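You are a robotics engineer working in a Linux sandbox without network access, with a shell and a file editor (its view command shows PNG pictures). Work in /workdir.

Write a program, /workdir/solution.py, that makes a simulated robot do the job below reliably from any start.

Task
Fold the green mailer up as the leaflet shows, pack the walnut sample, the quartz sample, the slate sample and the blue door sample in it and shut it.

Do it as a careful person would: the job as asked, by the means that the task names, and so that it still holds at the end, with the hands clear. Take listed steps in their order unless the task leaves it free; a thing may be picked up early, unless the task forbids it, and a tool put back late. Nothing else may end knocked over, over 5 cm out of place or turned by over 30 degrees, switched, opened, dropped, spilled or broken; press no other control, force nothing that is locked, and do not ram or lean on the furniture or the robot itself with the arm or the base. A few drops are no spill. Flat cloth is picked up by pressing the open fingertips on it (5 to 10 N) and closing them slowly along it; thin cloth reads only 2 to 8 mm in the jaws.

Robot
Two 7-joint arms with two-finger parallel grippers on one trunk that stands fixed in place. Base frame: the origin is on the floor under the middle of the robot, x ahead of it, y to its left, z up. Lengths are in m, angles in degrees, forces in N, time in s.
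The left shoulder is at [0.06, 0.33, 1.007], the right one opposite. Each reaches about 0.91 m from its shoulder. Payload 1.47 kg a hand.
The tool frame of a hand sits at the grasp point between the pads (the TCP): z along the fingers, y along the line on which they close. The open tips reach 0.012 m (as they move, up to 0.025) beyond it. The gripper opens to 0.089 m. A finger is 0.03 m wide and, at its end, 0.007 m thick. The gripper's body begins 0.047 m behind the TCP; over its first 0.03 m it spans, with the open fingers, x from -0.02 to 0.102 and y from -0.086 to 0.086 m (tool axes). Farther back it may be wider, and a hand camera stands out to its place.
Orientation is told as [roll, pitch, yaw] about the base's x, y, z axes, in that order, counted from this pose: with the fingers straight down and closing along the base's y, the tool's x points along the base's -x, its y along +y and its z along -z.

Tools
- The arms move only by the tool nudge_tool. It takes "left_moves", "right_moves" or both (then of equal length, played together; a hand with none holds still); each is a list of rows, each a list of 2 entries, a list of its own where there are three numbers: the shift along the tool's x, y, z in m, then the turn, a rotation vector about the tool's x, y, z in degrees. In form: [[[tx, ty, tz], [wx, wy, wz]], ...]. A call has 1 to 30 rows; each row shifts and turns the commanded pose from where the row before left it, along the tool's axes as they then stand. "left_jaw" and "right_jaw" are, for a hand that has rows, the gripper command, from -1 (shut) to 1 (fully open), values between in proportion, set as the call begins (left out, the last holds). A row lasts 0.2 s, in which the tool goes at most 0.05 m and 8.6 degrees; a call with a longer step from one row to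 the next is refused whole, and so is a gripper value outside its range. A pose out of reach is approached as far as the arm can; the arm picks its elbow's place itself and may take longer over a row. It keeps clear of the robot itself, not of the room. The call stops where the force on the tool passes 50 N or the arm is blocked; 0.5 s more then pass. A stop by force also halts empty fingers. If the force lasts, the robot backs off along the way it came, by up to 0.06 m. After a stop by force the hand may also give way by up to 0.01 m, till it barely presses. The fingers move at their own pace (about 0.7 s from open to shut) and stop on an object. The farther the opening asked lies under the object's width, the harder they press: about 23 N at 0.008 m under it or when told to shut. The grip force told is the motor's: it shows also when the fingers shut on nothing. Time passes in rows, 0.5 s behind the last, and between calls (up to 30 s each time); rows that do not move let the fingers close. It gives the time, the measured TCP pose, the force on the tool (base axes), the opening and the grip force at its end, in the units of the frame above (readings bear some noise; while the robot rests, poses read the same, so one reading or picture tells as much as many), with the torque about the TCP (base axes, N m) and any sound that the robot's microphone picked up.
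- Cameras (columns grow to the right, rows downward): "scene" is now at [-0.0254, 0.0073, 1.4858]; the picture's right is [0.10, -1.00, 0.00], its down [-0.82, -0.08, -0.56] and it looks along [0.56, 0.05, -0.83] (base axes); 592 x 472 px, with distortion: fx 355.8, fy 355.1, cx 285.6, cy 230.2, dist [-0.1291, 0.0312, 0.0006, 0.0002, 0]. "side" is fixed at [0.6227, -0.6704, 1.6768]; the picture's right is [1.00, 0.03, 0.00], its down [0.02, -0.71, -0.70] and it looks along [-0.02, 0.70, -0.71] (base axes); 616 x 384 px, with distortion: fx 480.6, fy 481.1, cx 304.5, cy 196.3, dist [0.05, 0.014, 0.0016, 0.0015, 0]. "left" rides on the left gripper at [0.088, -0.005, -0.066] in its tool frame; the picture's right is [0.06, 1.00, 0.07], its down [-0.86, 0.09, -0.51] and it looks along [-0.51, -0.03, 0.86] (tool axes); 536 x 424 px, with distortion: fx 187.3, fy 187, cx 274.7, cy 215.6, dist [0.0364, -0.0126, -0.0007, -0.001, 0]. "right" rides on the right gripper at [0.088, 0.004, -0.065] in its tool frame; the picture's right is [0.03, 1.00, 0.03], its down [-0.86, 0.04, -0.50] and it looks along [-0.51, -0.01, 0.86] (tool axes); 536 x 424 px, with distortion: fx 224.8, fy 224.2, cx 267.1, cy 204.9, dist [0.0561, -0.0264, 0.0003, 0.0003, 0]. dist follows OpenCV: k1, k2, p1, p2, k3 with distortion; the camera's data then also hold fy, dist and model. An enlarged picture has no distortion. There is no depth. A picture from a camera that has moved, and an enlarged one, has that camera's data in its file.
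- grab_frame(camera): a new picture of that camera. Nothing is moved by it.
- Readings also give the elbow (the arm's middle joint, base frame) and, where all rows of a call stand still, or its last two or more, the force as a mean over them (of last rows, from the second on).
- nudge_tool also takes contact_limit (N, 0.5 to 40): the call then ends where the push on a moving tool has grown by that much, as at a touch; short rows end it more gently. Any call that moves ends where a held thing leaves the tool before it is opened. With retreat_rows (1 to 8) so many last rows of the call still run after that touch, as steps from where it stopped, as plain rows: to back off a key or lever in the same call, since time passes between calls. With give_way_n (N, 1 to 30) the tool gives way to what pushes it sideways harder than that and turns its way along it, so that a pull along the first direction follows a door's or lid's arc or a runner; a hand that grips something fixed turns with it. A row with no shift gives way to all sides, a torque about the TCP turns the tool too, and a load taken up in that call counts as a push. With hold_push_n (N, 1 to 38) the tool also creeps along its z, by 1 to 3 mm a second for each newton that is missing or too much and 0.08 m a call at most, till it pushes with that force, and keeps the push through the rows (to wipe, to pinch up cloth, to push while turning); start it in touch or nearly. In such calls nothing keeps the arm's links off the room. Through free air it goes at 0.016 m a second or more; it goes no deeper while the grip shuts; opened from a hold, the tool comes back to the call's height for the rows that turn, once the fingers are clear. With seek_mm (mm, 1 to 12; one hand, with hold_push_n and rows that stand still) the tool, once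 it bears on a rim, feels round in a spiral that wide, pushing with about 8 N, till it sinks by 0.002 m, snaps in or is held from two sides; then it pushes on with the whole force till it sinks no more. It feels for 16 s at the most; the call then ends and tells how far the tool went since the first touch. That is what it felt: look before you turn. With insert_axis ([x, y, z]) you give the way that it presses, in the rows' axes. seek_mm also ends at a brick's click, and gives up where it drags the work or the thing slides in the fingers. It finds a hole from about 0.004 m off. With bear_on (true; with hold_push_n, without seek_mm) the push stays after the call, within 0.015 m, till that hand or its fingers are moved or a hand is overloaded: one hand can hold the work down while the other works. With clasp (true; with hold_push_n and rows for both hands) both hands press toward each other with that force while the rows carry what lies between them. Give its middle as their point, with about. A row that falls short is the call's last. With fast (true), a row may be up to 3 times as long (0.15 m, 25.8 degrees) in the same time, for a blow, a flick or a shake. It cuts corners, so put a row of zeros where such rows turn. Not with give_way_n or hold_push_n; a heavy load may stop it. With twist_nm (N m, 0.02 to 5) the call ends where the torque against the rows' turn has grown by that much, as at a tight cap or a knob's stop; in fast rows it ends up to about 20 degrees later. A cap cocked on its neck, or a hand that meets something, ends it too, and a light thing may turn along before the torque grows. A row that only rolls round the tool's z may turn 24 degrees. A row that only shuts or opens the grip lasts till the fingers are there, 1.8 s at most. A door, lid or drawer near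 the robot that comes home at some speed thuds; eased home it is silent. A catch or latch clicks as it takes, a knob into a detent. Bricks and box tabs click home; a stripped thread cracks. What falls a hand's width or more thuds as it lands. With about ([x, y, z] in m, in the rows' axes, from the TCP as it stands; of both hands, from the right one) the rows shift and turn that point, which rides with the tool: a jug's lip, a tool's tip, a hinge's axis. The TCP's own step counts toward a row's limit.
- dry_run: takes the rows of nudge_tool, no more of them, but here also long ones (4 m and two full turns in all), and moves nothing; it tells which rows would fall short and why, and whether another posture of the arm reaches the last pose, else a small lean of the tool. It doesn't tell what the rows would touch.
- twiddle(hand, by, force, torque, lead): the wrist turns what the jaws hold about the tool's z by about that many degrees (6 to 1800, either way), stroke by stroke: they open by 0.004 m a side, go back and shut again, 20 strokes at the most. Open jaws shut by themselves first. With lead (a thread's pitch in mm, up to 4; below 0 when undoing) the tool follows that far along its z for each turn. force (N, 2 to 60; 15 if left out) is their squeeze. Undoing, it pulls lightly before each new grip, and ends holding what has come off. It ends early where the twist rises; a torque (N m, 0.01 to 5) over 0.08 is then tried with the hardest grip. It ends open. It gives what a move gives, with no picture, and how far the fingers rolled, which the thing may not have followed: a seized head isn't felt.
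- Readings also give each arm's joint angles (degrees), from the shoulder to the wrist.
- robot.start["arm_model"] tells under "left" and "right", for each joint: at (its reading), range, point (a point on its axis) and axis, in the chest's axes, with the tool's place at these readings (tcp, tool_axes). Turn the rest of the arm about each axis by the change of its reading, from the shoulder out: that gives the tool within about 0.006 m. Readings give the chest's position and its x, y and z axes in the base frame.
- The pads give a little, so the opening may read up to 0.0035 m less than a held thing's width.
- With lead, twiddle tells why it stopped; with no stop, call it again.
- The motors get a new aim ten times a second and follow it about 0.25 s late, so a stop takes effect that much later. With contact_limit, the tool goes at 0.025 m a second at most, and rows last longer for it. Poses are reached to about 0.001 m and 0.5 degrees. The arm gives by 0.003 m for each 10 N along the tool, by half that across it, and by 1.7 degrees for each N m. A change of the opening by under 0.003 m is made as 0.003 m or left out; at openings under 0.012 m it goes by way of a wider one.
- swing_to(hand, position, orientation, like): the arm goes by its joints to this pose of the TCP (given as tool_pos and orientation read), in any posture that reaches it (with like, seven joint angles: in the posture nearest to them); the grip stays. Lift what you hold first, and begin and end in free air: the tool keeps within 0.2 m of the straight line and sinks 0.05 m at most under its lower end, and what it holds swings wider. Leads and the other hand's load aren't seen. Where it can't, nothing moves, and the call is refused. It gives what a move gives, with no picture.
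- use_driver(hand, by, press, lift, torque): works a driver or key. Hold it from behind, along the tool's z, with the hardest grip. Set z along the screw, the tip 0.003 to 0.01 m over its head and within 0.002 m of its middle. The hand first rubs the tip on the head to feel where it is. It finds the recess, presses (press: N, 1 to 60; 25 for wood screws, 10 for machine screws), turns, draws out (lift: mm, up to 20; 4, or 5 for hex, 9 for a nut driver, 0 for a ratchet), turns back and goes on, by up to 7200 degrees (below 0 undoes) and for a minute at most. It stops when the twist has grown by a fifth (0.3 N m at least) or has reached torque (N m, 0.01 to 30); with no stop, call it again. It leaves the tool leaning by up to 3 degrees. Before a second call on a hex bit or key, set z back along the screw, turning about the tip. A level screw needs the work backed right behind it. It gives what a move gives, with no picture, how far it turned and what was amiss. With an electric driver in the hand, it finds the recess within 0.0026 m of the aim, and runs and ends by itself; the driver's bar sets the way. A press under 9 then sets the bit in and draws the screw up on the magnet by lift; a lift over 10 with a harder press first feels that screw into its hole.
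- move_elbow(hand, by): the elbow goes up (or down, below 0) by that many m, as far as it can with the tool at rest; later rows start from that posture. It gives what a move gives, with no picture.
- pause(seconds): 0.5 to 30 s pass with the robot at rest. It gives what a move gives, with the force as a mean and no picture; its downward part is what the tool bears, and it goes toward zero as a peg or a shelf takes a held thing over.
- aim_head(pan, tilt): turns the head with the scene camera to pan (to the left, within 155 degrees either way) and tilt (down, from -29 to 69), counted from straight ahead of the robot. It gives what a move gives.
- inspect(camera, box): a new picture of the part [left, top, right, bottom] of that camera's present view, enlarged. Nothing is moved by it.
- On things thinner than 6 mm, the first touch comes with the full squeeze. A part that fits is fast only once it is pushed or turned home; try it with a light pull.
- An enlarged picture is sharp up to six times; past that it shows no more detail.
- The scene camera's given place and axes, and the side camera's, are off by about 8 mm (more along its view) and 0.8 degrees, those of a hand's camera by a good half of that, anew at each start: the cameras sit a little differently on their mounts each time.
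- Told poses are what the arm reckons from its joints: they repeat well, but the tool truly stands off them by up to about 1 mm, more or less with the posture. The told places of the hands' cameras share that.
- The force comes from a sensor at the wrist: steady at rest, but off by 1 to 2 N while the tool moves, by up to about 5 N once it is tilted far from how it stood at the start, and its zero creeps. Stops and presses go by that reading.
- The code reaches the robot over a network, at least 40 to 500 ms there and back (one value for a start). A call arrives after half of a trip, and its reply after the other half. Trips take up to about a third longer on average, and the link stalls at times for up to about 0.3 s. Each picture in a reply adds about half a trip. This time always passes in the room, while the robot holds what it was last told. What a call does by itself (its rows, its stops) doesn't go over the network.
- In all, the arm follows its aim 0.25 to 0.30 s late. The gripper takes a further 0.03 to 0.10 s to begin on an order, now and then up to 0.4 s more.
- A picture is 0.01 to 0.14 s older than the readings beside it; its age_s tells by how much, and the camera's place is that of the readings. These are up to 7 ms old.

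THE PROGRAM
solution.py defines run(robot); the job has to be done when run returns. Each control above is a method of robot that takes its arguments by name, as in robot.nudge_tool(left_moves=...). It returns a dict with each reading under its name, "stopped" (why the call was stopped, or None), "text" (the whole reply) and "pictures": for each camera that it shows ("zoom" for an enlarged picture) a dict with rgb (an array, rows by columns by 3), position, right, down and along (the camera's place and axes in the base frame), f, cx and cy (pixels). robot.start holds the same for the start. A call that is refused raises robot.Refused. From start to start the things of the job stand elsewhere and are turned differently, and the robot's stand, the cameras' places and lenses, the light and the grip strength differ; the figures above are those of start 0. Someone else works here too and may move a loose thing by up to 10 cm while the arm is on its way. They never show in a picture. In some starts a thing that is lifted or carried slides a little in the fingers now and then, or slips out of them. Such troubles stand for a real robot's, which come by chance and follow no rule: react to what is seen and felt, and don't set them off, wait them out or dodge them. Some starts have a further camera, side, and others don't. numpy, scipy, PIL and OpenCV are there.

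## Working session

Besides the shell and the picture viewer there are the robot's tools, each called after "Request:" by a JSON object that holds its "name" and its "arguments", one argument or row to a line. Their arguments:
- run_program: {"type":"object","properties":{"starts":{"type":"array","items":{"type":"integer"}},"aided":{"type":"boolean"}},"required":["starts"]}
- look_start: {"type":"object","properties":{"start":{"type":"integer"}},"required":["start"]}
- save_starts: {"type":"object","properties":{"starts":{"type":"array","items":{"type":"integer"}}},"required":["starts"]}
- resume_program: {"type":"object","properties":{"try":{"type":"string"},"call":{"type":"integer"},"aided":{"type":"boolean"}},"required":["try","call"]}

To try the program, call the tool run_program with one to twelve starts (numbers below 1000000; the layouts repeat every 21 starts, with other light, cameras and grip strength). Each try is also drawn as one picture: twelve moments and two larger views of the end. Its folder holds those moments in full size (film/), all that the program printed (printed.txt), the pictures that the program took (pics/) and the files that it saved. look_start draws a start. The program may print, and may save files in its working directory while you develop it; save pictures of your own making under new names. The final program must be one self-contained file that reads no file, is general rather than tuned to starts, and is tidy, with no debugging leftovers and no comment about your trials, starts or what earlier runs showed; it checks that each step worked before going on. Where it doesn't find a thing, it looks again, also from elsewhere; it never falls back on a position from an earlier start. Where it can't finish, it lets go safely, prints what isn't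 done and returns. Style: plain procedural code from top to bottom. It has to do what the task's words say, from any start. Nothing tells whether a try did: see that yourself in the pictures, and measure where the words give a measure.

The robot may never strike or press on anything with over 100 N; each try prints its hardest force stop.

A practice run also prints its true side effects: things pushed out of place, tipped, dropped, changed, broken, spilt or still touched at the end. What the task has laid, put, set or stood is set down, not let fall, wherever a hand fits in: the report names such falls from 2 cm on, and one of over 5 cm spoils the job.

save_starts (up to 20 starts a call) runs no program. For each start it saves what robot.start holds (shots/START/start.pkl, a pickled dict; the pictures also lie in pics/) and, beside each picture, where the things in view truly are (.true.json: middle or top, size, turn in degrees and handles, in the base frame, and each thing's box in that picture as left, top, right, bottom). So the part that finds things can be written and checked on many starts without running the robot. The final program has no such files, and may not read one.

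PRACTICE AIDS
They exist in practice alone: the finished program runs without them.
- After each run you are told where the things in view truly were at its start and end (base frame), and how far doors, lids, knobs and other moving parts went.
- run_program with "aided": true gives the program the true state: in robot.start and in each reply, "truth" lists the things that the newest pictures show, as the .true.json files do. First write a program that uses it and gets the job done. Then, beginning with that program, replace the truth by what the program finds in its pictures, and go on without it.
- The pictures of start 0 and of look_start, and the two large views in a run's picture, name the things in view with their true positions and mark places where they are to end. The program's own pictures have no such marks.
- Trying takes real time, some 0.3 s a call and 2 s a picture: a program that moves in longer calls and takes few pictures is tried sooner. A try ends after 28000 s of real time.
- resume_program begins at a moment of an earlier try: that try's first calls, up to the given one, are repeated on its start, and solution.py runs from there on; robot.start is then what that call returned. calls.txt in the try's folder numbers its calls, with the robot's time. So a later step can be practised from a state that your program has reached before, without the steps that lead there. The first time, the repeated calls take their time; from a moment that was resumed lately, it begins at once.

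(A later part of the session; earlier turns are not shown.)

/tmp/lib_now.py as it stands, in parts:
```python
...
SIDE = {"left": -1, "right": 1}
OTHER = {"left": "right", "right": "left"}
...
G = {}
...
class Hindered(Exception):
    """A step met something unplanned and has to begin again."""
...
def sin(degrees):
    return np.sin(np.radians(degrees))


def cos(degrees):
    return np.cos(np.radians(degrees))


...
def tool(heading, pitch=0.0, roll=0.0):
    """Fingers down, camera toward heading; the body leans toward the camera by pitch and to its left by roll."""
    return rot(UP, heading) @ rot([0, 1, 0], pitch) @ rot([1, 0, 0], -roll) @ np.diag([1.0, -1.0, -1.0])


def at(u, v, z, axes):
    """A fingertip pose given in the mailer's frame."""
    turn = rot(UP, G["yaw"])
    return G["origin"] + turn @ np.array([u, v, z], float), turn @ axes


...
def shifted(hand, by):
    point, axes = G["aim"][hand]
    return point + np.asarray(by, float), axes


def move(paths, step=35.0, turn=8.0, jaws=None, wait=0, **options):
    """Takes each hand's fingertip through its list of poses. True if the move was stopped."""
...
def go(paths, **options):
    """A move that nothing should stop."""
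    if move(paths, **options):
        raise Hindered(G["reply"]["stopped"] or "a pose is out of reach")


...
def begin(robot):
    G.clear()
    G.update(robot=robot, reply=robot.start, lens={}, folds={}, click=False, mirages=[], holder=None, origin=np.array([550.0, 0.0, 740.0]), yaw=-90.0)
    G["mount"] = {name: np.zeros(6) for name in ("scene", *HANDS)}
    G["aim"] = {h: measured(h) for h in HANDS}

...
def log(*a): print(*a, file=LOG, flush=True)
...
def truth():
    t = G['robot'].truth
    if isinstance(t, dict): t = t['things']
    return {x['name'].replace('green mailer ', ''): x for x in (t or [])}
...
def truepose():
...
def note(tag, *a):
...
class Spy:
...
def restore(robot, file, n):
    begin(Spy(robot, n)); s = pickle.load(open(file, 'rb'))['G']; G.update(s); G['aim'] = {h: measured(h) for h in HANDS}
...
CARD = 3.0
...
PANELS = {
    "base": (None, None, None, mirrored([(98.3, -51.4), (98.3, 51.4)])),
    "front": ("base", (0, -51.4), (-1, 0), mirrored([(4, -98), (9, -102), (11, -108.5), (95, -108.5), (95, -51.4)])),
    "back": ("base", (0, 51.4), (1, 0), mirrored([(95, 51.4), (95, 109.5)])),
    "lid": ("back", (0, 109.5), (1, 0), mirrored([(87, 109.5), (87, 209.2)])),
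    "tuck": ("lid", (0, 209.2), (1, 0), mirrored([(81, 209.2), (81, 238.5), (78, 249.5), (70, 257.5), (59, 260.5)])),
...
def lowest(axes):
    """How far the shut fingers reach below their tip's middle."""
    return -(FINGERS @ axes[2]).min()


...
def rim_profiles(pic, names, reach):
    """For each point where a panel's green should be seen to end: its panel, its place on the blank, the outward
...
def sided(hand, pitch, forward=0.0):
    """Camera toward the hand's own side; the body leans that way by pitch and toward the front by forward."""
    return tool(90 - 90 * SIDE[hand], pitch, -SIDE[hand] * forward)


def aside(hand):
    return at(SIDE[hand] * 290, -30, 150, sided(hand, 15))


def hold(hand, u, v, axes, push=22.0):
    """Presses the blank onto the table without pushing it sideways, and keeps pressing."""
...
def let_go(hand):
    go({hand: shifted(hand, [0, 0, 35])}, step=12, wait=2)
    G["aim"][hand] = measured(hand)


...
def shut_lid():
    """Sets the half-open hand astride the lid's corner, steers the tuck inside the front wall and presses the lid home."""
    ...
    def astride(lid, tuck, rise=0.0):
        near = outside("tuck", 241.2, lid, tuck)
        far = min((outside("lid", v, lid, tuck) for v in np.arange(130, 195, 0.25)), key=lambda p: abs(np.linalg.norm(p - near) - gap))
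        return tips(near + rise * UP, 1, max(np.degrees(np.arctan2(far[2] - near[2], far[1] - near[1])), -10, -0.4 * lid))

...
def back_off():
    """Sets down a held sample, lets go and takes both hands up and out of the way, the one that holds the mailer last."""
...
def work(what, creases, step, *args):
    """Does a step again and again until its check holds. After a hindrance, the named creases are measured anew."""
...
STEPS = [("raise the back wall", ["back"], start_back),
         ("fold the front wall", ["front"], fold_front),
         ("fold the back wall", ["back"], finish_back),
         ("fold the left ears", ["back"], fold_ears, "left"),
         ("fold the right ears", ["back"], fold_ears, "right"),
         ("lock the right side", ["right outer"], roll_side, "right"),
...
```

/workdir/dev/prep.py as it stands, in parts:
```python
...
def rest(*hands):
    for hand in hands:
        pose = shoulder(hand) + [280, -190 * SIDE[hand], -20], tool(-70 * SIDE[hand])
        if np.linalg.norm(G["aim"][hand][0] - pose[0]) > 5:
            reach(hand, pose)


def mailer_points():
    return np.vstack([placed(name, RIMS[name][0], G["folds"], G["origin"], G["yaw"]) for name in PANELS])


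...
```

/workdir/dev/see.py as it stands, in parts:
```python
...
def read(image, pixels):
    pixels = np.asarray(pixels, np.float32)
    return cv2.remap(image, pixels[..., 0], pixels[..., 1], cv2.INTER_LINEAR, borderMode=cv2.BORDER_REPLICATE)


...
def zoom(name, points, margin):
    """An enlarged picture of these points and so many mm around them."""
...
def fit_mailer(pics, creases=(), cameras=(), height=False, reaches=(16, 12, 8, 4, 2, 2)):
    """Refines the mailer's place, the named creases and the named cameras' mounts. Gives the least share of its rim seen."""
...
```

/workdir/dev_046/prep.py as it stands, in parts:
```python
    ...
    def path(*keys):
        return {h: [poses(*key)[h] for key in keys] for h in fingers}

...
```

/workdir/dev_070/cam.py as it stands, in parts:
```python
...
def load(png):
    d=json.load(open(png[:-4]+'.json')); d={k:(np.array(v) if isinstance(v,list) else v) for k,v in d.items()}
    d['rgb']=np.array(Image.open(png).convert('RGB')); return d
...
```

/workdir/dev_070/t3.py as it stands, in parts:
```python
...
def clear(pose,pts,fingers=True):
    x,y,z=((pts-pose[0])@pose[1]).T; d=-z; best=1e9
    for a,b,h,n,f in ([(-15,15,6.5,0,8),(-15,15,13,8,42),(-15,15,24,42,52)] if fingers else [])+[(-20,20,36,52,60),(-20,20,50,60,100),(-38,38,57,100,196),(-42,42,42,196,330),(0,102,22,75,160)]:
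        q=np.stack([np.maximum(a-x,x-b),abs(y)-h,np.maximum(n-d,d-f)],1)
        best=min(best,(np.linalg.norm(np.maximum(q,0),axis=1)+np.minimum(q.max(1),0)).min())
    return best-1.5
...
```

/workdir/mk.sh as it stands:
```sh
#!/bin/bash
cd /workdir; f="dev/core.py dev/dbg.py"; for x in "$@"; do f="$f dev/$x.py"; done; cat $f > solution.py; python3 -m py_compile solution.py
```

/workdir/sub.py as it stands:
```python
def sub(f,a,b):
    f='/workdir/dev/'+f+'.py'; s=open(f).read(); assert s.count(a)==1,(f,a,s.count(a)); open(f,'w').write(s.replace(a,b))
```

```bash
cd /workdir && sed -n '14,24p' runs/075_start309/log.txt | cut -c1-150; cat dev/inject2.py; for r in runs/069*; do echo $r; grep -A200 "== shut" $r/log.txt | grep -E "==|HIND|locate" | cut -c1-120 | head -4; done
```

```text
#45 locate 0.75 519,33,748 -90.5 Lwg=90 Rwg=91 |0.3,1.4,0.0,0.2
#48 lid l 0.3,18.0,157.8 e 0.3,0.5,0.1 F -0.1,0.1,0.5 w44.8 Lwg=90 lid=19 Rwg=91 T=60 |0.3,1.4,0.0,0.5
#49 lid l 0.5,17.7,147.2 e 0.5,-0.0,0.6 F -0.4,-1.5,2.2 w45.1 Lwg=90 lid=20 Rwg=91 T=79 |0.3,1.4,0.0,0.5
#50 lid l 0.5,19.0,142.9 e 0.5,-0.3,1.7 F -0.3,-1.7,2.9 w45.1 Lwg=90 lid=20 Rwg=91 T=88 |0.3,1.4,0.0,0.5
#51 lid l 0.6,14.6,136.0 e 0.6,-0.5,1.5 F 1.5,-1.7,3.2 w45.1 Lwg=90 lid=23 Rwg=91 T=94 |0.3,1.4,0.0,0.5
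#52 lid l 0.3,5.5,124.1 e 0.3,-0.2,0.9 F 0.7,-2.0,3.5 w45.5 Lwg=90 lid=31 Rwg=91 T=98 |-0.1,2.1,0.0,0.0
#53 lid l 0.3,-0.8,114.9 e 0.3,0.1,1.5 F -0.1,-2.2,3.6 w45.5 Lwg=90 lid=37 Rwg=91 T=101 |-0.1,2.1,0.0,0.0
#54 lid l 0.4,-5.8,105.3 e 0.4,-0.1,0.7 F -0.1,-2.2,3.9 w45.5 Lwg=90 lid=43 Rwg=91 T=104 |-0.1,3.4,0.0,0.0
#55 lid l 0.6,-9.4,97.6 e 0.6,0.4,1.0 F 0.3,-2.2,4.0 w45.5 Lwg=90 lid=47 Rwg=91 T=106 |0.3,4.4,0.0,0.5
#56 lid l 0.6,-13.6,90.0 e 0.6,0.3,1.2 F -0.6,-1.6,4.0 w45.5 Lwg=90 lid=53 Rwg=91 T=106 |0.2,5.4,0.0,0.5
#57 lid l 0.1,-16.5,84.9 e 0.1,0.2,1.6 F 0.0,-0.2,3.1 w45.8 Lwg=90 lid=58 Rwg=91 T=102 |-0.1,6.4,0.0,-0.0

# test only: raises Hindered once at given notes
PLANS = {
 200: [('seesaw',1),('below',1),('B146',1),('left back ear',1),('straight',1),('top',2),('tuck',1),('left wing',1),('lid',3)],
 201: [('over',1),('F75',1),('B150',1),('left front ear',1),('tilt',1),('in',2),('T120',1),('right wing',1),('lid',8)],
 202: [('B',1),('F150',1),('right back ear',1),('lift',1),('roll',2),('down',1),('lid',11)],
 203: [('hold',1),('pinch',1),('right front ear',1),('top',1),('up',2),('down',4),('lid',13)],
 204: [('B',1),('F150',1),('B150',1),('in',1),('tilt',2),('T120',1),('home',1)],
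 205: [('seesaw',1),('F75',1),('roll',1),('press',2),('left wing',1),('lid',6)],
 206: [('over',1),('B146',1),('push',1),('lift',3),('right wing',1),('check',1)],
 207: [('hold',2),('left front ear',1),('up',1),('push',7),('lid',10)],
}
_note = note
COUNT = {}
def note(tag, *a):
    _note(tag, *a)
    import os
    COUNT[tag] = COUNT.get(tag, 0) + 1
    if (tag, COUNT[tag]) in PLANS.get(int(os.getcwd().split('start')[-1]), []):
        log('   [inject]', tag)
        raise Hindered('inject ' + tag)
runs/069_start200
== shut the lid 547 1291.9
HINDERED <run_path>.Hindered: inject lid
#561 locate 0.93 533,19,731 -87.0 lid:6 |1.6,0.0,0.1,-0.0
== shut the lid 561 1316.9
runs/069_start201
== shut the lid 562 1285.2
HINDERED <run_path>.Hindered: inject lid
#581 locate 0.93 593,9,742 -93.7 lid:24 |0.2,-0.5,-0.8,-0.3
== shut the lid 581 1315.7
runs/069_start202
runs/069_start203
== shut the lid 521 1312.7
HINDERED <run_path>.Hindered: inject lid
#546 locate 0.84 535,36,733 -90.3 lid:130 |-0.4,1.3,0.3,0.3
== shut the lid 546 1352.6
runs/069_start204
== shut the lid 601 1454.5
HINDERED <run_path>.Hindered: inject home
#632 locate 0.85 537,30,733 -89.5 lid:125 |-0.5,0.0,0.2,-0.5
== shut the lid 632 1503.7
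runs/069_start205
== shut the lid 497 1131.5
HINDERED <run_path>.Hindered: inject lid
#514 locate 0.96 529,-12,736 -93.2 lid:13 |-1.2,0.7,0.5,0.2
== shut the lid 514 1158.2
runs/069_start206
== shut the lid 545 1223.5
HINDERED <run_path>.Hindered: inject check
#579 locate 0.86 544,7,744 -89.6 lid:132 |0.3,-0.5,0.9,-0.4
== shut the lid 579 1276.2
runs/069_start207
== shut the lid 486 1140.8
HINDERED <run_path>.Hindered: inject lid
#507 locate 0.93 540,-1,742 -87.8 lid:29 |0.3,-1.3,0.3,-0.2
== shut the lid 507 1172.7
```

```bash
cd /workdir && python3 - <<'E'
import glob,re,numpy as np
s=lambda d:np.sin(np.radians(d)); c=lambda d:np.cos(np.radians(d))
for f in sorted(glob.glob('runs/0[5-7]*/log.txt')):
    txt=open(f).read().split('== shut')[1:]
    out=[]
    for t in txt:
        L=[l for l in t.split('\n') if re.match(r'#\d+ lid [lr] ',l) and 'lid=' in l and 'T=' in l]
        A=np.array([(float(re.search(r'lid=(\d+)',l).group(1)),float(re.search(r' T=(\d+)',l).group(1))) for l in L]).reshape(-1,2)
        if len(A)<10 or A[0,0]>80: continue
        v=51.4-99.7*s(A[:,0])-51.3*s(A.sum(1)); z=59.6+99.7*c(A[:,0])+51.3*c(A.sum(1))
        if z.min()<58.6: out.append('%.1f'%(np.interp(-58.6,-z,v)+48.4))
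    if out: print(f[5:-8],*out,end='; ')
E
```

```text
055_start11 7.4; 055_start13 10.0; 055_start7 6.4; 058_start14 4.4; 058_start15 5.2; 058_start16 8.9; 058_start4 8.6; 058_start5 10.3; 058_start8 4.0; 058_start9 9.1; 059_start17 7.5; 059_start19 4.2; 059_start20 5.0; 059_start21 4.9; 059_start22 7.2; 059_start23 5.4; 059_start27 4.5; 059_start33 7.7; 061_start24 6.3; 061_start26 6.7; 061_start28 3.9; 061_start31 6.4; 061_start32 0.9; 061_start34 6.1; 061_start36 5.3; 069_start200 5.2; 069_start201 5.0; 069_start203 5.2; 069_start204 4.4; 069_start205 3.7; 069_start206 4.8; 069_start207 0.9; 073_start309 4.4; 075_start309 -8.3 -36.5; 
```

```bash
cd /workdir && for r in 061_start32 061_start28 069_start207; do echo $r; grep -E " lid [lr] |stopped in row.*held" runs/$r/log.txt | tail -n 13 | head -9 | cut -c1-150; done
```

```text
061_start32
#518 lid l 0.4,5.2,126.4 e 0.4,-0.4,3.2 F 1.5,0.1,4.7 w46.4 Lwg=90 lid=18 Rwg=88 T=104 |-0.3,0.3,0.2,0.2
#519 lid l 0.4,-1.2,117.2 e 0.4,-0.3,3.9 F 0.1,-0.6,6.1 w46.4 Lwg=90 lid=26 Rwg=88 T=105 |-0.3,0.3,0.2,0.2
#520 lid l 0.7,-7.4,107.7 e 0.7,-1.6,3.1 F 2.0,0.2,3.5 w46.4 Lwg=90 lid=35 Rwg=88 T=107 |-0.3,0.3,0.2,0.2
#521 lid l 0.7,-11.2,99.3 e 0.7,-1.4,2.7 F 1.9,-0.6,3.8 w46.4 Lwg=90 lid=42 Rwg=88 T=110 |-0.3,0.3,0.2,0.2
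#522 lid l 0.5,-15.4,90.9 e 0.5,-1.6,2.1 F 2.1,-1.0,3.3 w46.4 Lwg=90 lid=50 Rwg=88 T=111 |0.1,0.3,0.2,-0.4
#523 lid l 0.6,-18.1,84.1 e 0.6,-1.4,0.8 F 0.7,-1.1,3.0 w46.4 Lwg=90 lid=56 Rwg=88 T=110 |0.0,0.7,0.2,-0.4
#524 lid l -0.2,-21.9,79.3 e -0.2,-1.0,1.2 F 0.8,0.0,1.9 w46.4 Lwg=90 lid=60 Rwg=88 T=106 |0.0,1.3,0.2,-0.4
   [525 nudge_tool] stopped in row 1 (left hand): the held thing left the tool; the commanded pose is now the measured one
#526 lid l 1.0,-21.3,74.8 e 1.0,-0.4,1.6 F 0.6,-2.5,3.6 w45.6 Lwg=90 lid=66 Rwg=88 T=104 |0.6,2.7,0.2,0.2
061_start28
#516 lid r 0.6,8.7,127.9 e 0.6,3.0,4.7 F 0.8,1.7,6.0 w46.4 Lwg=90 lid=16 Rwg=88 T=105 |-0.2,1.1,-0.1,-0.1
#517 lid r 0.5,1.2,118.0 e 0.5,2.1,4.6 F -0.5,0.6,6.6 w46.4 Lwg=90 lid=25 Rwg=88 T=106 |-0.2,1.1,-0.1,-0.1
#518 lid r 0.1,-3.8,110.0 e 0.1,2.0,5.4 F -0.1,0.0,7.1 w46.7 Lwg=90 lid=32 Rwg=88 T=109 |-0.2,1.1,-0.1,-0.1
#519 lid r 0.1,-7.8,100.8 e 0.1,2.0,4.2 F 0.7,0.4,5.1 w46.7 Lwg=90 lid=40 Rwg=88 T=112 |-0.2,1.1,-0.1,-0.1
#520 lid r 0.1,-12.1,92.5 e 0.1,1.7,3.7 F -0.4,0.8,3.7 w46.4 Lwg=90 lid=47 Rwg=88 T=114 |-0.2,1.1,-0.1,-0.1
#521 lid r -0.0,-15.1,85.7 e -0.0,1.7,2.4 F -1.1,0.8,2.7 w46.4 Lwg=90 lid=53 Rwg=88 T=113 |-0.2,1.1,-0.1,-0.1
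#522 lid r 0.6,-19.6,80.2 e 0.6,1.3,2.2 F 0.2,0.8,2.3 w46.4 Lwg=90 lid=59 Rwg=88 T=110 |0.1,1.1,-0.1,0.5
   [523 nudge_tool] stopped in row 1 (right hand): the held thing left the tool; the commanded pose is now the measured one
#524 lid r -0.3,-20.0,75.6 e -0.3,0.9,2.3 F 1.6,-2.2,5.9 w46.1 Lwg=90 lid=66 Rwg=88 T=105 |-0.5,3.8,-0.1,-0.1
069_start207
#514 lid r 0.1,1.0,121.2 e 0.1,-1.5,1.2 F -0.1,-2.0,2.2 w45.2 Lwg=88 lid=27 Rwg=89 T=103 |0.7,-1.0,0.3,-0.5
#515 lid r -0.4,-1.0,114.9 e -0.4,-0.1,1.6 F 0.0,-1.6,2.7 w45.2 Lwg=88 lid=31 Rwg=89 T=106 |0.4,0.4,0.3,0.0
#516 lid r -0.2,-5.9,107.4 e -0.2,-0.1,2.8 F 0.8,-1.0,4.8 w46.0 Lwg=88 lid=38 Rwg=89 T=107 |0.4,1.0,0.3,0.0
#517 lid r -0.3,-9.8,99.4 e -0.3,-0.0,2.8 F -1.0,-0.8,4.6 w46.0 Lwg=88 lid=44 Rwg=89 T=108 |0.4,1.4,0.3,0.0
#518 lid r -0.1,-13.5,91.2 e -0.1,0.4,2.4 F -0.5,-0.6,3.8 w46.0 Lwg=88 lid=51 Rwg=89 T=110 |0.8,2.4,0.3,-0.5
#519 lid r -0.2,-16.8,84.6 e -0.2,-0.0,1.3 F -0.6,0.2,3.6 w46.0 Lwg=88 lid=56 Rwg=89 T=108 |0.5,3.4,0.3,0.0
   [520 nudge_tool] stopped in row 1 (right hand): the held thing left the tool; the commanded pose is now the measured one
#521 lid r 0.0,-20.6,79.6 e 0.0,0.3,1.5 F 1.5,-1.1,5.7 w45.6 Lwg=88 lid=60 Rwg=89 T=106 |0.5,3.0,0.3,0.0
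#522 lid r -0.5,-21.0,76.1 e -0.5,-0.1,2.8 F 0.7,-0.2,5.8 w45.2 Lwg=88 lid=66 Rwg=89 T=104 |0.5,3.4,0.3,0.0
```

```bash
cd /workdir && ./mk.sh model see prep fold main && cp solution.py /tmp/lib_now.py && cat > /tmp/t_lid.py <<'E'
import sys,glob,pickle,re,os,time
sys.path.insert(0,'/tmp'); os.chdir('/tmp')
from lib_now import *
cases=[('069_start200',561,6),('069_start201',581,24),('069_start203',546,92),('069_start204',632,92),('069_start205',514,13),('069_start206',579,92),('069_start207',507,29),('073_start309',10,11),('073_start309',39,92),
('075_start309',12,25),('075_start309',14,25),('075_start309',36,13),('075_start309',45,13),('075_start309',72,51),('075_start309',96,52),('075_start309',123,52),('059_start17',0,92),('059_start20',0,92),('061_start28',0,92),('058_start16',0,92),('069_start207',0,92)]
for r,n,true in cases:
    f=f'/workdir/runs/{r}/{n:04d}_locate.pkl' if n else sorted(glob.glob(f'/workdir/runs/{r}/*_locate.pkl'))[-2]
    a=pickle.load(open(f,'rb')); G.clear(); G.update(a['G'])
    pic=dict(a['pics'][0]); pic['rgb']=pic['rgb'].astype(np.float32)
    G['folds'].update({'tuck':72,'left wing':90,'right wing':90})
    out=[]
    for names,reach in ((['lid','tuck','left wing','right wing'],2),(['lid','left wing','right wing'],3),(list(PANELS),3),([p for p in PANELS if p!='tuck'],3)):
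        S={}; t=time.time()
        for ang in range(-21,94,3):
            G['folds']['lid']=ang; S[ang]=(rim_profiles(pic,names,reach)[4].max(1)-0.3).sum()
        b=max(S,key=S.get); s2=max((k for k in S if abs(k-b)>12),key=S.get)
        out.append(f'{b:3d} (+{S[b]-S[s2]:4.1f} {s2:3d})')
    print(r,n,true,*out,'%.1f'%(time.time()-t),sep='\t')
E
python3 /tmp/t_lid.py
```

```text
069_start200	561	6	  6 (+36.5  84)	  6 (+19.0  24)	  6 (+40.2  24)	  6 (+19.0  24)	0.4
069_start201	581	24	 24 (+40.9  87)	 24 (+39.6  45)	 24 (+61.0  84)	 24 (+41.6 -12)	0.5
069_start203	546	92	 81 (+ 3.7  42)	 78 (+ 5.1  45)	 81 (+19.3  42)	 81 (+ 4.9  57)	0.5
069_start204	632	92	 42 (+ 7.8  84)	 93 (+ 9.5  42)	 42 (+ 6.5  81)	 81 (+ 1.7  42)	0.5
069_start205	514	13	 12 (+10.6  33)	 12 (+18.8  33)	 12 (+16.1  33)	 12 (+18.8  33)	0.4
069_start206	579	92	 84 (+ 6.5  45)	 93 (+14.0  78)	 81 (+25.9  51)	 81 (+11.4  51)	0.4
069_start207	507	29	 27 (+12.5  84)	 30 (+39.5  12)	 30 (+28.4  48)	 30 (+39.8  12)	0.5
073_start309	10	11	 12 (+25.7  30)	 12 (+20.0  30)	 12 (+17.7  30)	 12 (+21.2  30)	0.4
073_start309	39	92	 84 (+10.6  42)	 93 (+ 5.7  45)	 81 (+15.4  42)	 81 (+ 9.7  57)	0.5
075_start309	12	25	 24 (+14.7  87)	 24 (+19.2  45)	 24 (+58.8  84)	 24 (+18.9  45)	0.4
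075_start309	14	25	 24 (+ 6.3  87)	 27 (+11.0  45)	 24 (+23.0 -15)	 27 (+10.1  -6)	0.4
075_start309	36	13	  3 (+ 2.9  87)	 33 (+ 6.2  15)	  3 (+ 0.8  33)	 33 (+ 4.2  15)	0.4
075_start309	45	13	 18 (+14.6  33)	 18 (+10.9  33)	 18 (+ 3.4  33)	 18 (+11.9  33)	0.4
075_start309	72	51	 84 (+14.9  42)	 45 (+ 6.5  60)	 81 (+ 6.7  57)	 57 (+ 7.0  81)	0.5
075_start309	96	52	 84 (+19.9  57)	 45 (+ 3.9  60)	 81 (+ 3.2  57)	 57 (+ 9.1  81)	0.5
075_start309	123	52	 84 (+28.1  54)	 93 (+ 0.6  45)	 81 (+14.2  57)	 81 (+ 0.6  57)	0.5
059_start17	0	92	 42 (+21.2  84)	 42 (+16.7  93)	 42 (+23.8 -18)	 42 (+ 1.5 -18)	0.5
059_start20	0	92	 45 (+31.9  84)	 45 (+ 9.5  93)	 45 (+17.9  84)	 45 (+12.9  84)	0.5
061_start28	0	92	 45 (+12.2  84)	 93 (+ 1.3  45)	 45 (+ 8.6  84)	 45 (+ 3.8  84)	0.5
058_start16	0	92	 81 (+ 1.2  42)	 93 (+13.5  42)	 42 (+ 0.1  81)	 81 (+ 4.0  42)	0.5
069_start207	0	92	 84 (+12.1 -18)	 93 (+ 9.8  42)	-18 (+ 2.6  45)	-18 (+ 2.6  45)	0.5
```

```bash
cd /workdir && python3 - <<'E'
from sub import sub
sub('see','range(-21, 94 if name == "lid" else 130, 3)','range(-20, 93 if name == "lid" else 130, 2)')
sub('fold','(47, 116), (54, 116), (59, 115), (64, 111)','(47, 116), (54, 117), (59, 118), (64, 115)')
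E
cat > dev/z2.py <<'E'

def view_lid(hand):
    go({hand: at(SIDE[hand] * 210, 0, 100, sided(hand, 30))}, jaws={hand: 89}, wait=10)
    pic = zoom(hand, mailer_points(), 30); zoom("scene", mailer_points(), 40)
    G["origin"], G["yaw"], _ = truepose()
    G["folds"].update(lid=truth()["lid"]["now"], tuck=truth()["tuck flap"]["now"])
    note("check", hand)

def run(robot):
    begin(Spy(robot, 0))
    try:
        restore(robot, "/workdir/runs/075_start309/0073_state.pkl", 73)
        for _ in range(2):
            if shut_lid(): break
        back_off()
        log("DONE")
    except Exception:
        log(traceback.format_exc())
E
./mk.sh model see prep fold main z2; grep -n "1092.2" runs/075_start309/calls.txt; head -2 runs/075_start309/calls.txt
```

```text
496:496 1092.2 s nudge_tool
1 3.3 s swing_to
2 7.7 s swing_to
```

Request:
{"name": "resume_program", "arguments": {
  "try": "075_start309",
  "call": 498,
  "aided": true
}}

```text
start 309: the program ran to its end; ended at 1187 s after 68 calls; force stops 0; side effects: none; picture: runs/076_start309/film.png
truly, at the start (base frame, m): green mailer middle [0.539, 0.171, 0.75], turned -92.0 degrees; walnut sample middle [0.72, -0.092, 0.756], turned -120.0 degrees; green mailer inside top [0.543, 0.171, 0.751], turned -92.0 degrees; quartz sample middle [0.576, 0.484, 0.756], turned -173.0 degrees; slate sample middle [0.369, 0.389, 0.756], turned -170.0 degrees; blue door sample middle [0.811, -0.029, 0.756], turned -64.0 degrees; green mailer right inner wall middle [0.532, -0.02, 0.75], turned to -0.0 degrees (shut 90.0, open 0.0); green mailer right wall top middle [0.533, 0.011, 0.75], turned to -0.0 degrees (shut 90.0, open 0.0); green mailer right front ear middle [0.456, 0.056,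 0.75], turned to -0.0 degrees (shut 90.0, open 0.0); green mailer right outer wall middle [0.534, 0.043, 0.75], turned to -0.0 degrees (shut 90.0, open 0.0); green mailer right back ear middle [0.614, 0.05, 0.75], turned to 0.0 degrees (shut 90.0, open 0.0); green mailer left inner wall middle [0.546, 0.362, 0.75], turned to -0.0 degrees (shut 90.0, open 0.0); green mailer left wall top middle [0.545, 0.33, 0.75], turned to -0.0 degrees (shut 90.0, open 0.0); green mailer front wall middle [0.459, 0.174, 0.75], turned to 0.0 degrees (shut 90.0, open 0.0); green mailer left outer wall middle [0.544, 0.298, 0.75], turned to -0.0 degrees (shut 90.0, open 0.0); green mailer left front ear middle [0.464, 0.291, 0.75], turned to -0.0 degrees (shut 90.0, open 0.0)
truly, at the end (base frame, m): green mailer middle [0.603, 0.041, 0.75], turned -100.0 degrees; walnut sample middle [0.609, -0.002, 0.759], turned -101.0 degrees; green mailer inside top [0.607, 0.04, 0.751], turned -100.0 degrees; quartz sample middle [0.58, 0.082, 0.759], turned 80.0 degrees; slate sample middle [0.566, 0.007, 0.759], turned 80.0 degrees; blue door sample middle [0.623, 0.075, 0.759], turned 82.0 degrees
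truly, parts that move: green mailer right inner wall turns from 90 (shut) to 0 (open) degrees: -0 at the start, -0 to 86.1 on the way, 86.1 at the end; green mailer right wall top turns from 90 (shut) to 0 (open) degrees: -0 at the start, -0 to 93.6 on the way, 93.2 at the end; green mailer right front ear turns from 90 (shut) to 0 (open) degrees: -0 at the start, -0 to 89.4 on the way, 89.4 at the end; green mailer right outer wall turns from 90 (shut) to 0 (open) degrees: -0 at the start, -0 to 89.5 on the way, 89.5 at the end; green mailer right back ear turns from 90 (shut) to 0 (open) degrees: 0 at the start, 0 to 0 on the way, 0 at the end; green mailer left inner wall turns from 90 (shut) to 0 (open) degrees: -0 at the start, -0 to 86 on the way, 86 at the end; green mailer left wall top turns from 90 (shut) to 0 (open) degrees: -0 at the start, -0 to 93.6 on the way, 93.3 at the end; green mailer front wall turns from 90 (shut) to 0 (open) degrees: 0 at the start, 0 to 90.9 on the way, 90.5 at the end
```

```bash
cd /workdir && cut -c1-150 runs/076_start309/log.txt | head -24
```

```text
#76 check l -210.7,-1.1,99.3 e -0.7,-0.1,-0.7 F 0.0,-0.6,0.3 w88.9 Lwg=90 lid=51 Rwg=91 T=54 |0.0,0.0,0.0,0.0
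#79 lid l 0.0,-31.6,106.9 e 0.0,0.4,-0.7 F -0.5,-0.1,0.7 w45.1 Lwg=90 lid=52 Rwg=91 T=65 |0.2,0.0,0.0,0.4
#80 lid l 0.1,-25.3,100.1 e 0.1,-0.1,-0.5 F 0.4,-1.2,1.3 w45.5 Lwg=90 lid=56 Rwg=91 T=74 |0.1,5.0,0.0,0.4
#81 lid l -0.8,-20.9,96.1 e -0.8,-0.1,-1.0 F -0.9,-1.1,1.1 w45.5 Lwg=90 lid=57 Rwg=91 T=76 |-0.3,9.4,0.0,-0.1
#82 lid l -0.3,-18.0,94.5 e -0.3,0.3,-0.9 F 0.0,-1.4,1.5 w45.5 Lwg=90 lid=58 Rwg=91 T=76 |-0.0,12.4,0.0,0.4
#83 lid l -0.2,-16.5,93.4 e -0.2,0.1,-1.0 F -0.3,-1.5,1.3 w45.5 Lwg=90 lid=58 Rwg=91 T=77 |-0.0,14.0,0.0,0.4
#84 lid l -0.0,-15.0,92.5 e -0.0,0.1,-1.0 F 0.1,-1.7,1.4 w45.5 Lwg=90 lid=59 Rwg=91 T=77 |-0.1,15.4,0.0,0.4
#85 lid l -0.4,-13.3,91.9 e -0.4,0.2,-0.6 F -0.3,-1.3,2.0 w45.5 Lwg=90 lid=59 Rwg=91 T=77 |-0.1,17.4,0.0,0.4
#86 lid l 0.0,-12.5,90.8 e 0.0,-0.1,-1.1 F -0.3,-1.3,1.4 w45.5 Lwg=90 lid=60 Rwg=91 T=76 |-0.1,18.0,0.0,0.4
#87 lid l -0.2,-13.3,87.8 e -0.2,0.0,-0.8 F -0.4,-0.7,1.3 w45.1 Lwg=90 lid=63 Rwg=91 T=74 |-0.1,19.0,0.0,0.4
#88 lid l 0.1,-14.7,82.1 e 0.1,0.3,-0.6 F 0.2,-0.9,1.5 w45.5 Lwg=90 lid=66 Rwg=91 T=73 |-0.1,20.0,0.0,0.4
#89 lid l 0.3,-18.1,76.2 e 0.3,0.4,-1.0 F -0.4,-0.0,1.4 w45.1 Lwg=90 lid=70 Rwg=91 T=70 |-0.2,21.4,0.0,0.4
#90 lid l -0.3,-20.0,72.1 e -0.3,0.9,-1.1 F -0.4,0.9,1.7 w45.5 Lwg=90 lid=74 Rwg=91 T=66 |-0.2,21.4,0.0,0.4
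#91 lid l -0.1,-22.6,68.4 e -0.1,0.8,-0.4 F -0.7,-0.7,2.6 w45.1 Lwg=90 lid=78 Rwg=91 T=66 |-0.2,21.4,0.0,0.4
#92 lid l -0.6,-23.8,64.1 e -0.6,1.3,-0.5 F -0.7,-0.1,3.2 w45.5 Lwg=90 lid=84 Rwg=91 T=64 |-0.2,21.4,0.0,0.4
#93 lid l -0.1,-23.3,64.1 e -0.1,2.3,3.2 F -2.1,1.1,7.6 w45.8 Lwg=90 lid=85 Rwg=91 T=56 |-0.2,21.4,0.0,0.4
#94 lid l 0.2,-21.7,62.7 e 0.2,3.9,4.7 F -2.7,2.0,9.3 w46.5 Lwg=90 lid=85 Rwg=91 T=53 |-0.2,21.4,0.0,0.4
#97 home l -0.4,-38.0,54.2 e -0.4,0.0,-0.8 F 0.1,-1.0,1.6 Lwg=90 lid=83 Rwg=91 T=66 |-0.2,28.9,0.0,-0.0
#103 check l -201.8,-47.5,98.8 e 0.1,-0.4,-1.2 F -0.1,-0.6,0.1 w88.6 Lwg=90 lid=52 Rwg=91 T=66 |0.0,0.0,0.0,0.0
#106 check l -209.9,-0.5,99.4 e 0.1,-0.5,-0.6 F -0.1,-0.6,0.2 w88.6 Lwg=90 lid=52 Rwg=91 T=66 |0.0,0.0,0.0,0.0
#109 lid l 0.0,-31.8,106.3 e 0.0,0.5,-0.8 F -0.4,-1.6,1.3 w44.8 Lwg=90 lid=52 Rwg=91 T=68 |-0.0,0.1,0.0,-0.2
#110 lid l 0.1,-25.4,99.8 e 0.1,0.1,-0.5 F -0.0,-1.3,1.3 w44.8 Lwg=90 lid=55 Rwg=91 T=75 |0.2,5.8,0.0,0.4
#111 lid l -0.6,-20.9,95.9 e -0.6,0.1,-0.8 F -0.7,-1.4,1.2 w44.8 Lwg=90 lid=57 Rwg=91 T=77 |-0.8,10.4,0.0,-0.2
#112 lid l 0.5,-18.1,94.3 e 0.5,0.3,-0.8 F 0.1,-0.7,1.0 w44.8 Lwg=90 lid=58 Rwg=91 T=77 |0.0,13.1,0.0,-0.2
```

```bash
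cd /workdir && python3 - <<'E'
from sub import sub
sub('fold','''def hold(hand, u, v, axes, push=22.0):
    """Presses the blank onto the table without pushing it sideways, and keeps pressing."""
    G["holder"], z = hand, CARD + lowest(axes)''','''def hold(hand, u, v, axes, top=CARD, push=22.0):
    """Presses the mailer onto the table without pushing it sideways, and keeps pressing."""
    G["holder"], z = hand, top + lowest(axes)''')
sub('fold','''raise Hindered("the blank wasn't felt")''','''raise Hindered("the mailer wasn't felt")''')
sub('fold','''    if first < 75:
        go({hand: [astride(first, 55, 30), astride(first, 55)]})
''','''    holder, presser, slack = OTHER[hand], sided(OTHER[hand], 0, 25), 15 < first < 75
    if slack:
        # A lid that has been part way down yields, so that folding the tuck would push the box away.
        go({holder: [at(-s * 200, -10, 100, presser), at(-s * 109, 0, 80, presser)]}, jaws={holder: 0})
        hold(holder, -s * 109, 0, presser, top=59.5)
    if first < 75:
        go({hand: [astride(first, 55, 30), astride(first, 55)]})
''')
sub('fold','''        move({hand: shifted(hand, [0, 0, 30])}, step=8)
''','''        move({hand: shifted(hand, [0, 0, 30])}, step=8)
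    if slack:
        let_go(holder)
        go({holder: aside(holder)})
''')
sub('fold','''    axes, first = sided(hand, 0), max(G["folds"]["lid"], 0)
    go({hand: at(SIDE[hand] * 200, 20, 230, axes)}, jaws={hand: gap})''','''    s, axes, first = SIDE[hand], sided(hand, 0), max(G["folds"]["lid"], 0)
    go({hand: at(s * 200, 20, 230, axes)}, jaws={hand: gap})''')
E
cat > dev/z2.py <<'E'

def run(robot):
    begin(Spy(robot, 0))
    try:
        restore(robot, "/workdir/runs/075_start309/0073_state.pkl", 73)
        pics = []
        for heading in (-80, 5, 90):
            reach("left", (G["origin"] + [-80, 40, 290], tool(heading))); move({"left": G["aim"]["left"]}, jaws={"left": 89}, wait=3)
            pics.append(zoom("left", mailer_points(), 30))
        rest("left"); pics.append(zoom("scene", mailer_points(), 40))
        G["folds"].update(lid=truth()["lid"]["now"], tuck=truth()["tuck flap"]["now"], back=truth()["back wall"]["now"])
        log(fit_mailer(pics, cameras=("left",), reaches=(30, 24, 16, 12, 8, 4, 2, 2, 2)), G["mount"])
        work(*STEPS[-1])
        back_off()
        log("DONE")
    except Exception:
        log(traceback.format_exc())
E
./mk.sh model see prep fold main z2
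```

```text
(no output)
```

Request:
{"name": "resume_program", "arguments": {
  "try": "075_start309",
  "call": 498,
  "aided": true
}}

```text
start 309: the program ran to its end; ended at 1261 s after 98 calls; force stops 0; side effects: none; picture: runs/077_start309/film.png
truly, at the start (base frame, m): green mailer middle [0.539, 0.171, 0.75], turned -92.0 degrees; walnut sample middle [0.72, -0.092, 0.756], turned -120.0 degrees; green mailer inside top [0.543, 0.171, 0.751], turned -92.0 degrees; quartz sample middle [0.576, 0.484, 0.756], turned -173.0 degrees; slate sample middle [0.369, 0.389, 0.756], turned -170.0 degrees; blue door sample middle [0.811, -0.029, 0.756], turned -64.0 degrees; green mailer right inner wall middle [0.532, -0.02, 0.75], turned to -0.0 degrees (shut 90.0, open 0.0); green mailer right wall top middle [0.533, 0.011, 0.75], turned to -0.0 degrees (shut 90.0, open 0.0); green mailer right front ear middle [0.456, 0.056, 0.75], turned to -0.0 degrees (shut 90.0, open 0.0); green mailer right outer wall middle [0.534, 0.043, 0.75], turned to -0.0 degrees (shut 90.0, open 0.0); green mailer right back ear middle [0.614, 0.05, 0.75], turned to 0.0 degrees (shut 90.0, open 0.0); green mailer left inner wall middle [0.546, 0.362, 0.75], turned to -0.0 degrees (shut 90.0, open 0.0); green mailer left wall top middle [0.545, 0.33, 0.75], turned to -0.0 degrees (shut 90.0, open 0.0); green mailer front wall middle [0.459, 0.174, 0.75], turned to 0.0 degrees (shut 90.0, open 0.0); green mailer left outer wall middle [0.544, 0.298, 0.75], turned to -0.0 degrees (shut 90.0, open 0.0); green mailer left front ear middle [0.464, 0.291, 0.75], turned to -0.0 degrees (shut 90.0, open 0.0)
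truly, at the end (base frame, m): green mailer middle [0.528, 0.033, 0.75], turned -91.0 degrees; slate sample middle [0.498, -0.004, 0.759], turned 90.0 degrees; green mailer left wall top middle [0.53, 0.128, 0.807], turned to 93.4 degrees (shut 90.0, open 0.0); green mailer left outer wall middle [0.53, 0.132, 0.779], turned to 89.5 degrees (shut 90.0, open 0.0); green mailer left lid wing middle [0.529, 0.12, 0.792], turned to 89.7 degrees (shut 90.0, open 0.0); green mailer left inner wall middle [0.53, 0.125, 0.779], turned to 85.9 degrees (shut 90.0, open 0.0); green mailer lid middle [0.53, 0.033, 0.813], turned to 83.8 degrees (shut 90.0, open 0.0); green mailer right wall top middle [0.526, -0.062, 0.807], turned to 93.6 degrees (shut 90.0, open 0.0); green mailer tuck flap middle [0.48, 0.034, 0.793], turned to 94.9 degrees (shut 90.0, open 0.0); green mailer right outer wall middle [0.526, -0.065, 0.779], turned to 89.5 degrees (shut 90.0, open 0.0); green mailer back wall middle [0.58, 0.032, 0.779], turned to 89.6 degrees (shut 90.0, open 0.0); green mailer front wall middle [0.477, 0.034, 0.778], turned to 89.8 degrees (shut 90.0, open 0.0); green mailer right lid wing middle [0.526, -0.053, 0.792], turned to 90.9 degrees (shut 90.0, open 0.0); green mailer right inner wall middle [0.526, -0.058, 0.779], turned to 85.7 degrees (shut 90.0, open 0.0); leaflet middle [0.922, 0.295, 0.881], turned -71.0 degrees
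truly, parts that move: green mailer right inner wall turns from 90 (shut) to 0 (open) degrees: -0 at the start, -0 to 86 on the way, 85.7 at the end; green mailer right wall top turns from 90 (shut) to 0 (open) degrees: -0 at the start, -0 to 93.6 on the way, 93.6 at the end; green mailer right front ear turns from 90 (shut) to 0 (open) degrees: -0 at the start, -0 to 89.4 on the way, 89.4 at the end; green mailer right outer wall turns from 90 (shut) to 0 (open) degrees: -0 at the start, -0 to 90.4 on the way, 89.5 at the end; green mailer right back ear turns from 90 (shut) to 0 (open) degrees: 0 at the start, 0 to 0 on the way, 0 at the end; green mailer left inner wall turns from 90 (shut) to 0 (open) degrees: -0 at the start, -0 to 85.9 on the way, 85.9 at the end; green mailer left wall top turns from 90 (shut) to 0 (open) degrees: -0 at the start, -0 to 93.4 on the way, 93.4 at the end; green mailer front wall turns from 90 (shut) to 0 (open) degrees: 0 at the start, 0 to 90.7 on the way, 89.8 at the end
```

```bash
cd /workdir && cut -c1-170 runs/077_start309/log.txt | head -40
```

```text
0.8609865470852018 {'scene': array([-7.2,  7.2, -6. ,  0. ,  0. ,  0. ]), 'left': array([ 1.1,  1.8, -5.7, -0.1, -0.2,  0.5]), 'right': array([0., 0., 0., 0., 0., 0.])}
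== shut the lid 84 1109.3
#85 check l -210.4,-0.5,100.5 e -0.4,-0.5,0.5 F 0.0,-0.3,0.3 w88.9 Lwg=90 lid=51 Rwg=91 T=54 |0.1,1.2,0.0,0.4
#86 locate 0.91 527,34,748 -91.1 lid:75 Lwg=90 lid=51 Rwg=91 T=54 |0.3,1.5,0.0,0.3
#87 locate 1.00 527,34,748 -91.1 lid:52 Lwg=90 lid=51 Rwg=91 T=54 |0.3,1.5,0.0,0.3
#95 hold r 108.5,-0.4,61.1 e -3.7,5.4,12.8 F 0.1,0.8,20.1 Lwg=90 lid=51 Rwg=91 T=54 |0.3,1.5,0.0,0.3
   q right -11,17,41,131,-64,25,175
#97 lid l -0.5,-32.2,107.6 e -0.5,0.4,1.1 F -0.2,-0.1,0.9 w45.1 Lwg=90 lid=53 Rwg=91 T=63 |0.3,1.5,0.0,0.3
#98 lid l -0.3,-26.0,100.3 e -0.3,-0.3,0.6 F -0.5,-1.8,1.2 w45.5 Lwg=90 lid=54 Rwg=91 T=80 |0.3,1.5,0.0,0.3
#99 lid l -0.3,-21.5,97.5 e -0.3,-0.3,1.3 F -0.5,-2.5,1.6 w45.5 Lwg=90 lid=54 Rwg=91 T=90 |0.3,1.5,0.0,0.3
#100 lid l -0.4,-19.3,96.1 e -0.4,-0.7,1.5 F -0.5,-3.0,2.5 w45.5 Lwg=90 lid=54 Rwg=91 T=94 |0.3,1.7,0.0,0.3
#101 lid l -0.5,-17.7,95.0 e -0.5,-0.6,1.4 F -0.2,-3.2,2.0 w45.8 Lwg=90 lid=54 Rwg=91 T=97 |0.3,1.7,0.0,0.3
#102 lid l -0.4,-15.4,93.6 e -0.4,0.1,0.9 F -0.3,-3.2,2.3 w45.8 Lwg=90 lid=54 Rwg=91 T=101 |0.3,1.7,0.0,0.3
#103 lid l -0.6,-14.7,92.6 e -0.6,-0.8,0.9 F -0.0,-3.4,2.2 w45.8 Lwg=90 lid=54 Rwg=91 T=103 |0.3,1.7,0.0,0.3
#104 lid l -0.6,-13.7,92.3 e -0.6,-0.9,1.2 F 0.3,-3.3,2.3 w45.8 Lwg=90 lid=54 Rwg=91 T=104 |0.3,1.7,0.0,0.3
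#105 lid l -0.5,-13.7,89.2 e -0.5,-0.4,0.6 F -0.2,-3.4,2.0 w45.8 Lwg=90 lid=56 Rwg=91 T=106 |0.3,1.7,0.0,0.3
#106 lid l -0.4,-15.7,83.5 e -0.4,-0.7,0.8 F -0.6,-2.6,1.7 w45.8 Lwg=90 lid=61 Rwg=91 T=107 |0.3,1.7,0.0,0.3
#107 lid l -0.8,-18.8,78.6 e -0.8,-0.2,1.4 F 0.7,-2.4,2.4 w45.5 Lwg=90 lid=65 Rwg=91 T=105 |0.3,1.7,0.0,0.3
#108 lid l -0.7,-19.7,76.5 e -0.7,1.2,3.2 F -0.3,-1.5,3.9 w45.8 Lwg=90 lid=67 Rwg=91 T=103 |0.3,1.7,0.0,0.3
#109 lid l -1.6,-22.0,71.0 e -1.6,1.5,2.2 F -0.9,0.4,3.1 w45.5 Lwg=90 lid=74 Rwg=91 T=101 |0.3,1.7,0.0,0.3
#110 lid l -1.1,-24.6,66.1 e -1.1,0.5,1.5 F -0.8,0.1,2.9 w45.5 Lwg=90 lid=81 Rwg=91 T=97 |0.3,1.7,0.0,0.3
#111 lid l -0.5,-24.4,65.9 e -0.5,1.2,5.0 F -2.1,-1.3,7.7 w46.5 Lwg=90 lid=83 Rwg=91 T=96 |0.3,1.7,0.0,0.3
#112 lid l -0.6,-23.4,65.3 e -0.6,2.2,7.3 F -3.3,-3.0,12.9 w47.3 Lwg=90 lid=84 Rwg=91 T=95 |0.3,1.7,0.0,0.3
   [113 nudge_tool] stopped in row 4 (left hand): the held thing left the tool; the commanded pose is now the measured one
#117 home l 0.7,-37.5,71.4 e 0.0,0.0,0.0 F -0.3,0.1,1.7 Lwg=90 lid=84 Rwg=91 T=95 |0.7,1.3,0.0,-0.1
#121 check l -210.0,-1.3,99.1 e -0.0,-1.3,-0.9 F -0.3,-0.3,0.4 w88.9 Lwg=90 lid=84 Rwg=91 T=95 |0.7,1.3,0.0,-0.1
#122 locate 0.92 527,33,748 -91.5 lid:40 Lwg=90 lid=84 Rwg=91 T=95 |0.2,1.3,0.0,0.3
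#123 locate 1.00 527,33,748 -91.5 lid:86 Lwg=90 lid=84 Rwg=91 T=95 |0.2,1.3,0.0,0.3
== shut the lid 123 1167.7
#124 check l -209.6,-0.6,99.1 e 0.4,-0.6,-0.9 F -0.5,-0.4,0.1 w88.9 Lwg=90 lid=84 Rwg=91 T=95 |0.2,1.3,0.0,0.3
#125 locate 0.92 527,33,748 -91.5 lid:40 Lwg=90 lid=84 Rwg=91 T=95 |0.2,1.3,0.0,0.3
#126 locate 1.00 527,33,748 -91.5 lid:84 Lwg=90 lid=84 Rwg=91 T=95 |0.2,1.3,0.0,0.3
#129 home l 0.6,-38.7,71.3 e 0.0,0.0,0.0 F -0.5,-0.1,2.1 Lwg=90 lid=84 Rwg=91 T=95 |0.2,1.3,0.0,0.3
#133 check l -210.7,-1.3,99.6 e -0.7,-1.3,-0.4 F -0.2,-0.5,0.3 w88.9 Lwg=90 lid=84 Rwg=91 T=95 |0.2,1.3,0.0,0.3
#134 locate 0.92 527,33,748 -91.5 lid:40 Lwg=90 lid=84 Rwg=91 T=95 |0.2,1.3,0.0,0.3
#135 locate 1.00 527,33,748 -91.5 lid:86 Lwg=90 lid=84 Rwg=91 T=95 |0.2,1.3,0.0,0.3
== shut the lid 135 1191.2
#136 check l -210.7,-1.3,99.6 e -0.7,-1.3,-0.4 F -0.3,-0.4,0.4 w88.9 Lwg=90 lid=84 Rwg=91 T=95 |0.2,1.3,0.0,0.3
#137 locate 0.93 527,33,748 -91.5 lid:40 Lwg=90 lid=84 Rwg=91 T=95 |0.2,1.3,0.0,0.3
#138 locate 1.00 527,33,748 -91.5 lid:86 Lwg=90 lid=84 Rwg=91 T=95 |0.2,1.3,0.0,0.3
```

```bash
cd /workdir && python3 - <<'E'
from sub import sub
sub('fold','sided(OTHER[hand], 0, 25)','sided(OTHER[hand], 8, 8)')
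sub('fold','presser, top=59.5)','presser, top=56.5)')
sub('fold','astride(max(lid, min(first, 54)), tuck), 12)','astride(max(lid, min(first, 54)), tuck + 6 * slack), 12)')
sub('z2','''        work(*STEPS[-1])
''','''        shut_lid()
''')
E
./mk.sh model see prep fold main z2
```

```text
(no output)
```

Request:
{"name": "resume_program", "arguments": {
  "try": "075_start309",
  "call": 498,
  "aided": true
}}

```text
start 309: the program ran to its end; ended at 1182 s after 59 calls; force stops 0; side effects: none; picture: runs/078_start309/film.png
truly, at the start (base frame, m): green mailer middle [0.539, 0.171, 0.75], turned -92.0 degrees; walnut sample middle [0.72, -0.092, 0.756], turned -120.0 degrees; green mailer inside top [0.543, 0.171, 0.751], turned -92.0 degrees; quartz sample middle [0.576, 0.484, 0.756], turned -173.0 degrees; slate sample middle [0.369, 0.389, 0.756], turned -170.0 degrees; blue door sample middle [0.811, -0.029, 0.756], turned -64.0 degrees; green mailer right inner wall middle [0.532, -0.02, 0.75], turned to -0.0 degrees (shut 90.0, open 0.0); green mailer right wall top middle [0.533, 0.011, 0.75], turned to -0.0 degrees (shut 90.0, open 0.0); green mailer right front ear middle [0.456, 0.056, 0.75], turned to -0.0 degrees (shut 90.0, open 0.0); green mailer right outer wall middle [0.534, 0.043, 0.75], turned to -0.0 degrees (shut 90.0, open 0.0); green mailer right back ear middle [0.614, 0.05, 0.75], turned to 0.0 degrees (shut 90.0, open 0.0); green mailer left inner wall middle [0.546, 0.362, 0.75], turned to -0.0 degrees (shut 90.0, open 0.0); green mailer left wall top middle [0.545, 0.33, 0.75], turned to -0.0 degrees (shut 90.0, open 0.0); green mailer front wall middle [0.459, 0.174, 0.75], turned to 0.0 degrees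 (shut 90.0, open 0.0); green mailer left outer wall middle [0.544, 0.298, 0.75], turned to -0.0 degrees (shut 90.0, open 0.0); green mailer left front ear middle [0.464, 0.291, 0.75], turned to -0.0 degrees (shut 90.0, open 0.0)
truly, at the end (base frame, m): green mailer middle [0.529, 0.034, 0.75], turned -91.0 degrees; slate sample middle [0.499, -0.004, 0.759], turned 90.0 degrees
truly, parts that move: green mailer right inner wall turns from 90 (shut) to 0 (open) degrees: -0 at the start, -0 to 86 on the way, 86 at the end; green mailer right wall top turns from 90 (shut) to 0 (open) degrees: -0 at the start, -0 to 93.3 on the way, 93.3 at the end; green mailer right front ear turns from 90 (shut) to 0 (open) degrees: -0 at the start, -0 to 89.4 on the way, 89.4 at the end; green mailer right outer wall turns from 90 (shut) to 0 (open) degrees: -0 at the start, -0 to 90.4 on the way, 89.5 at the end; green mailer right back ear turns from 90 (shut) to 0 (open) degrees: 0 at the start, 0 to 0 on the way, 0 at the end; green mailer left inner wall turns from 90 (shut) to 0 (open) degrees: -0 at the start, -0 to 85.9 on the way, 85.9 at the end; green mailer left wall top turns from 90 (shut) to 0 (open) degrees: -0 at the start, -0 to 93.4 on the way, 93.4 at the end; green mailer front wall turns from 90 (shut) to 0 (open) degrees: 0 at the start, 0 to 90.7 on the way, 90 at the end
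```

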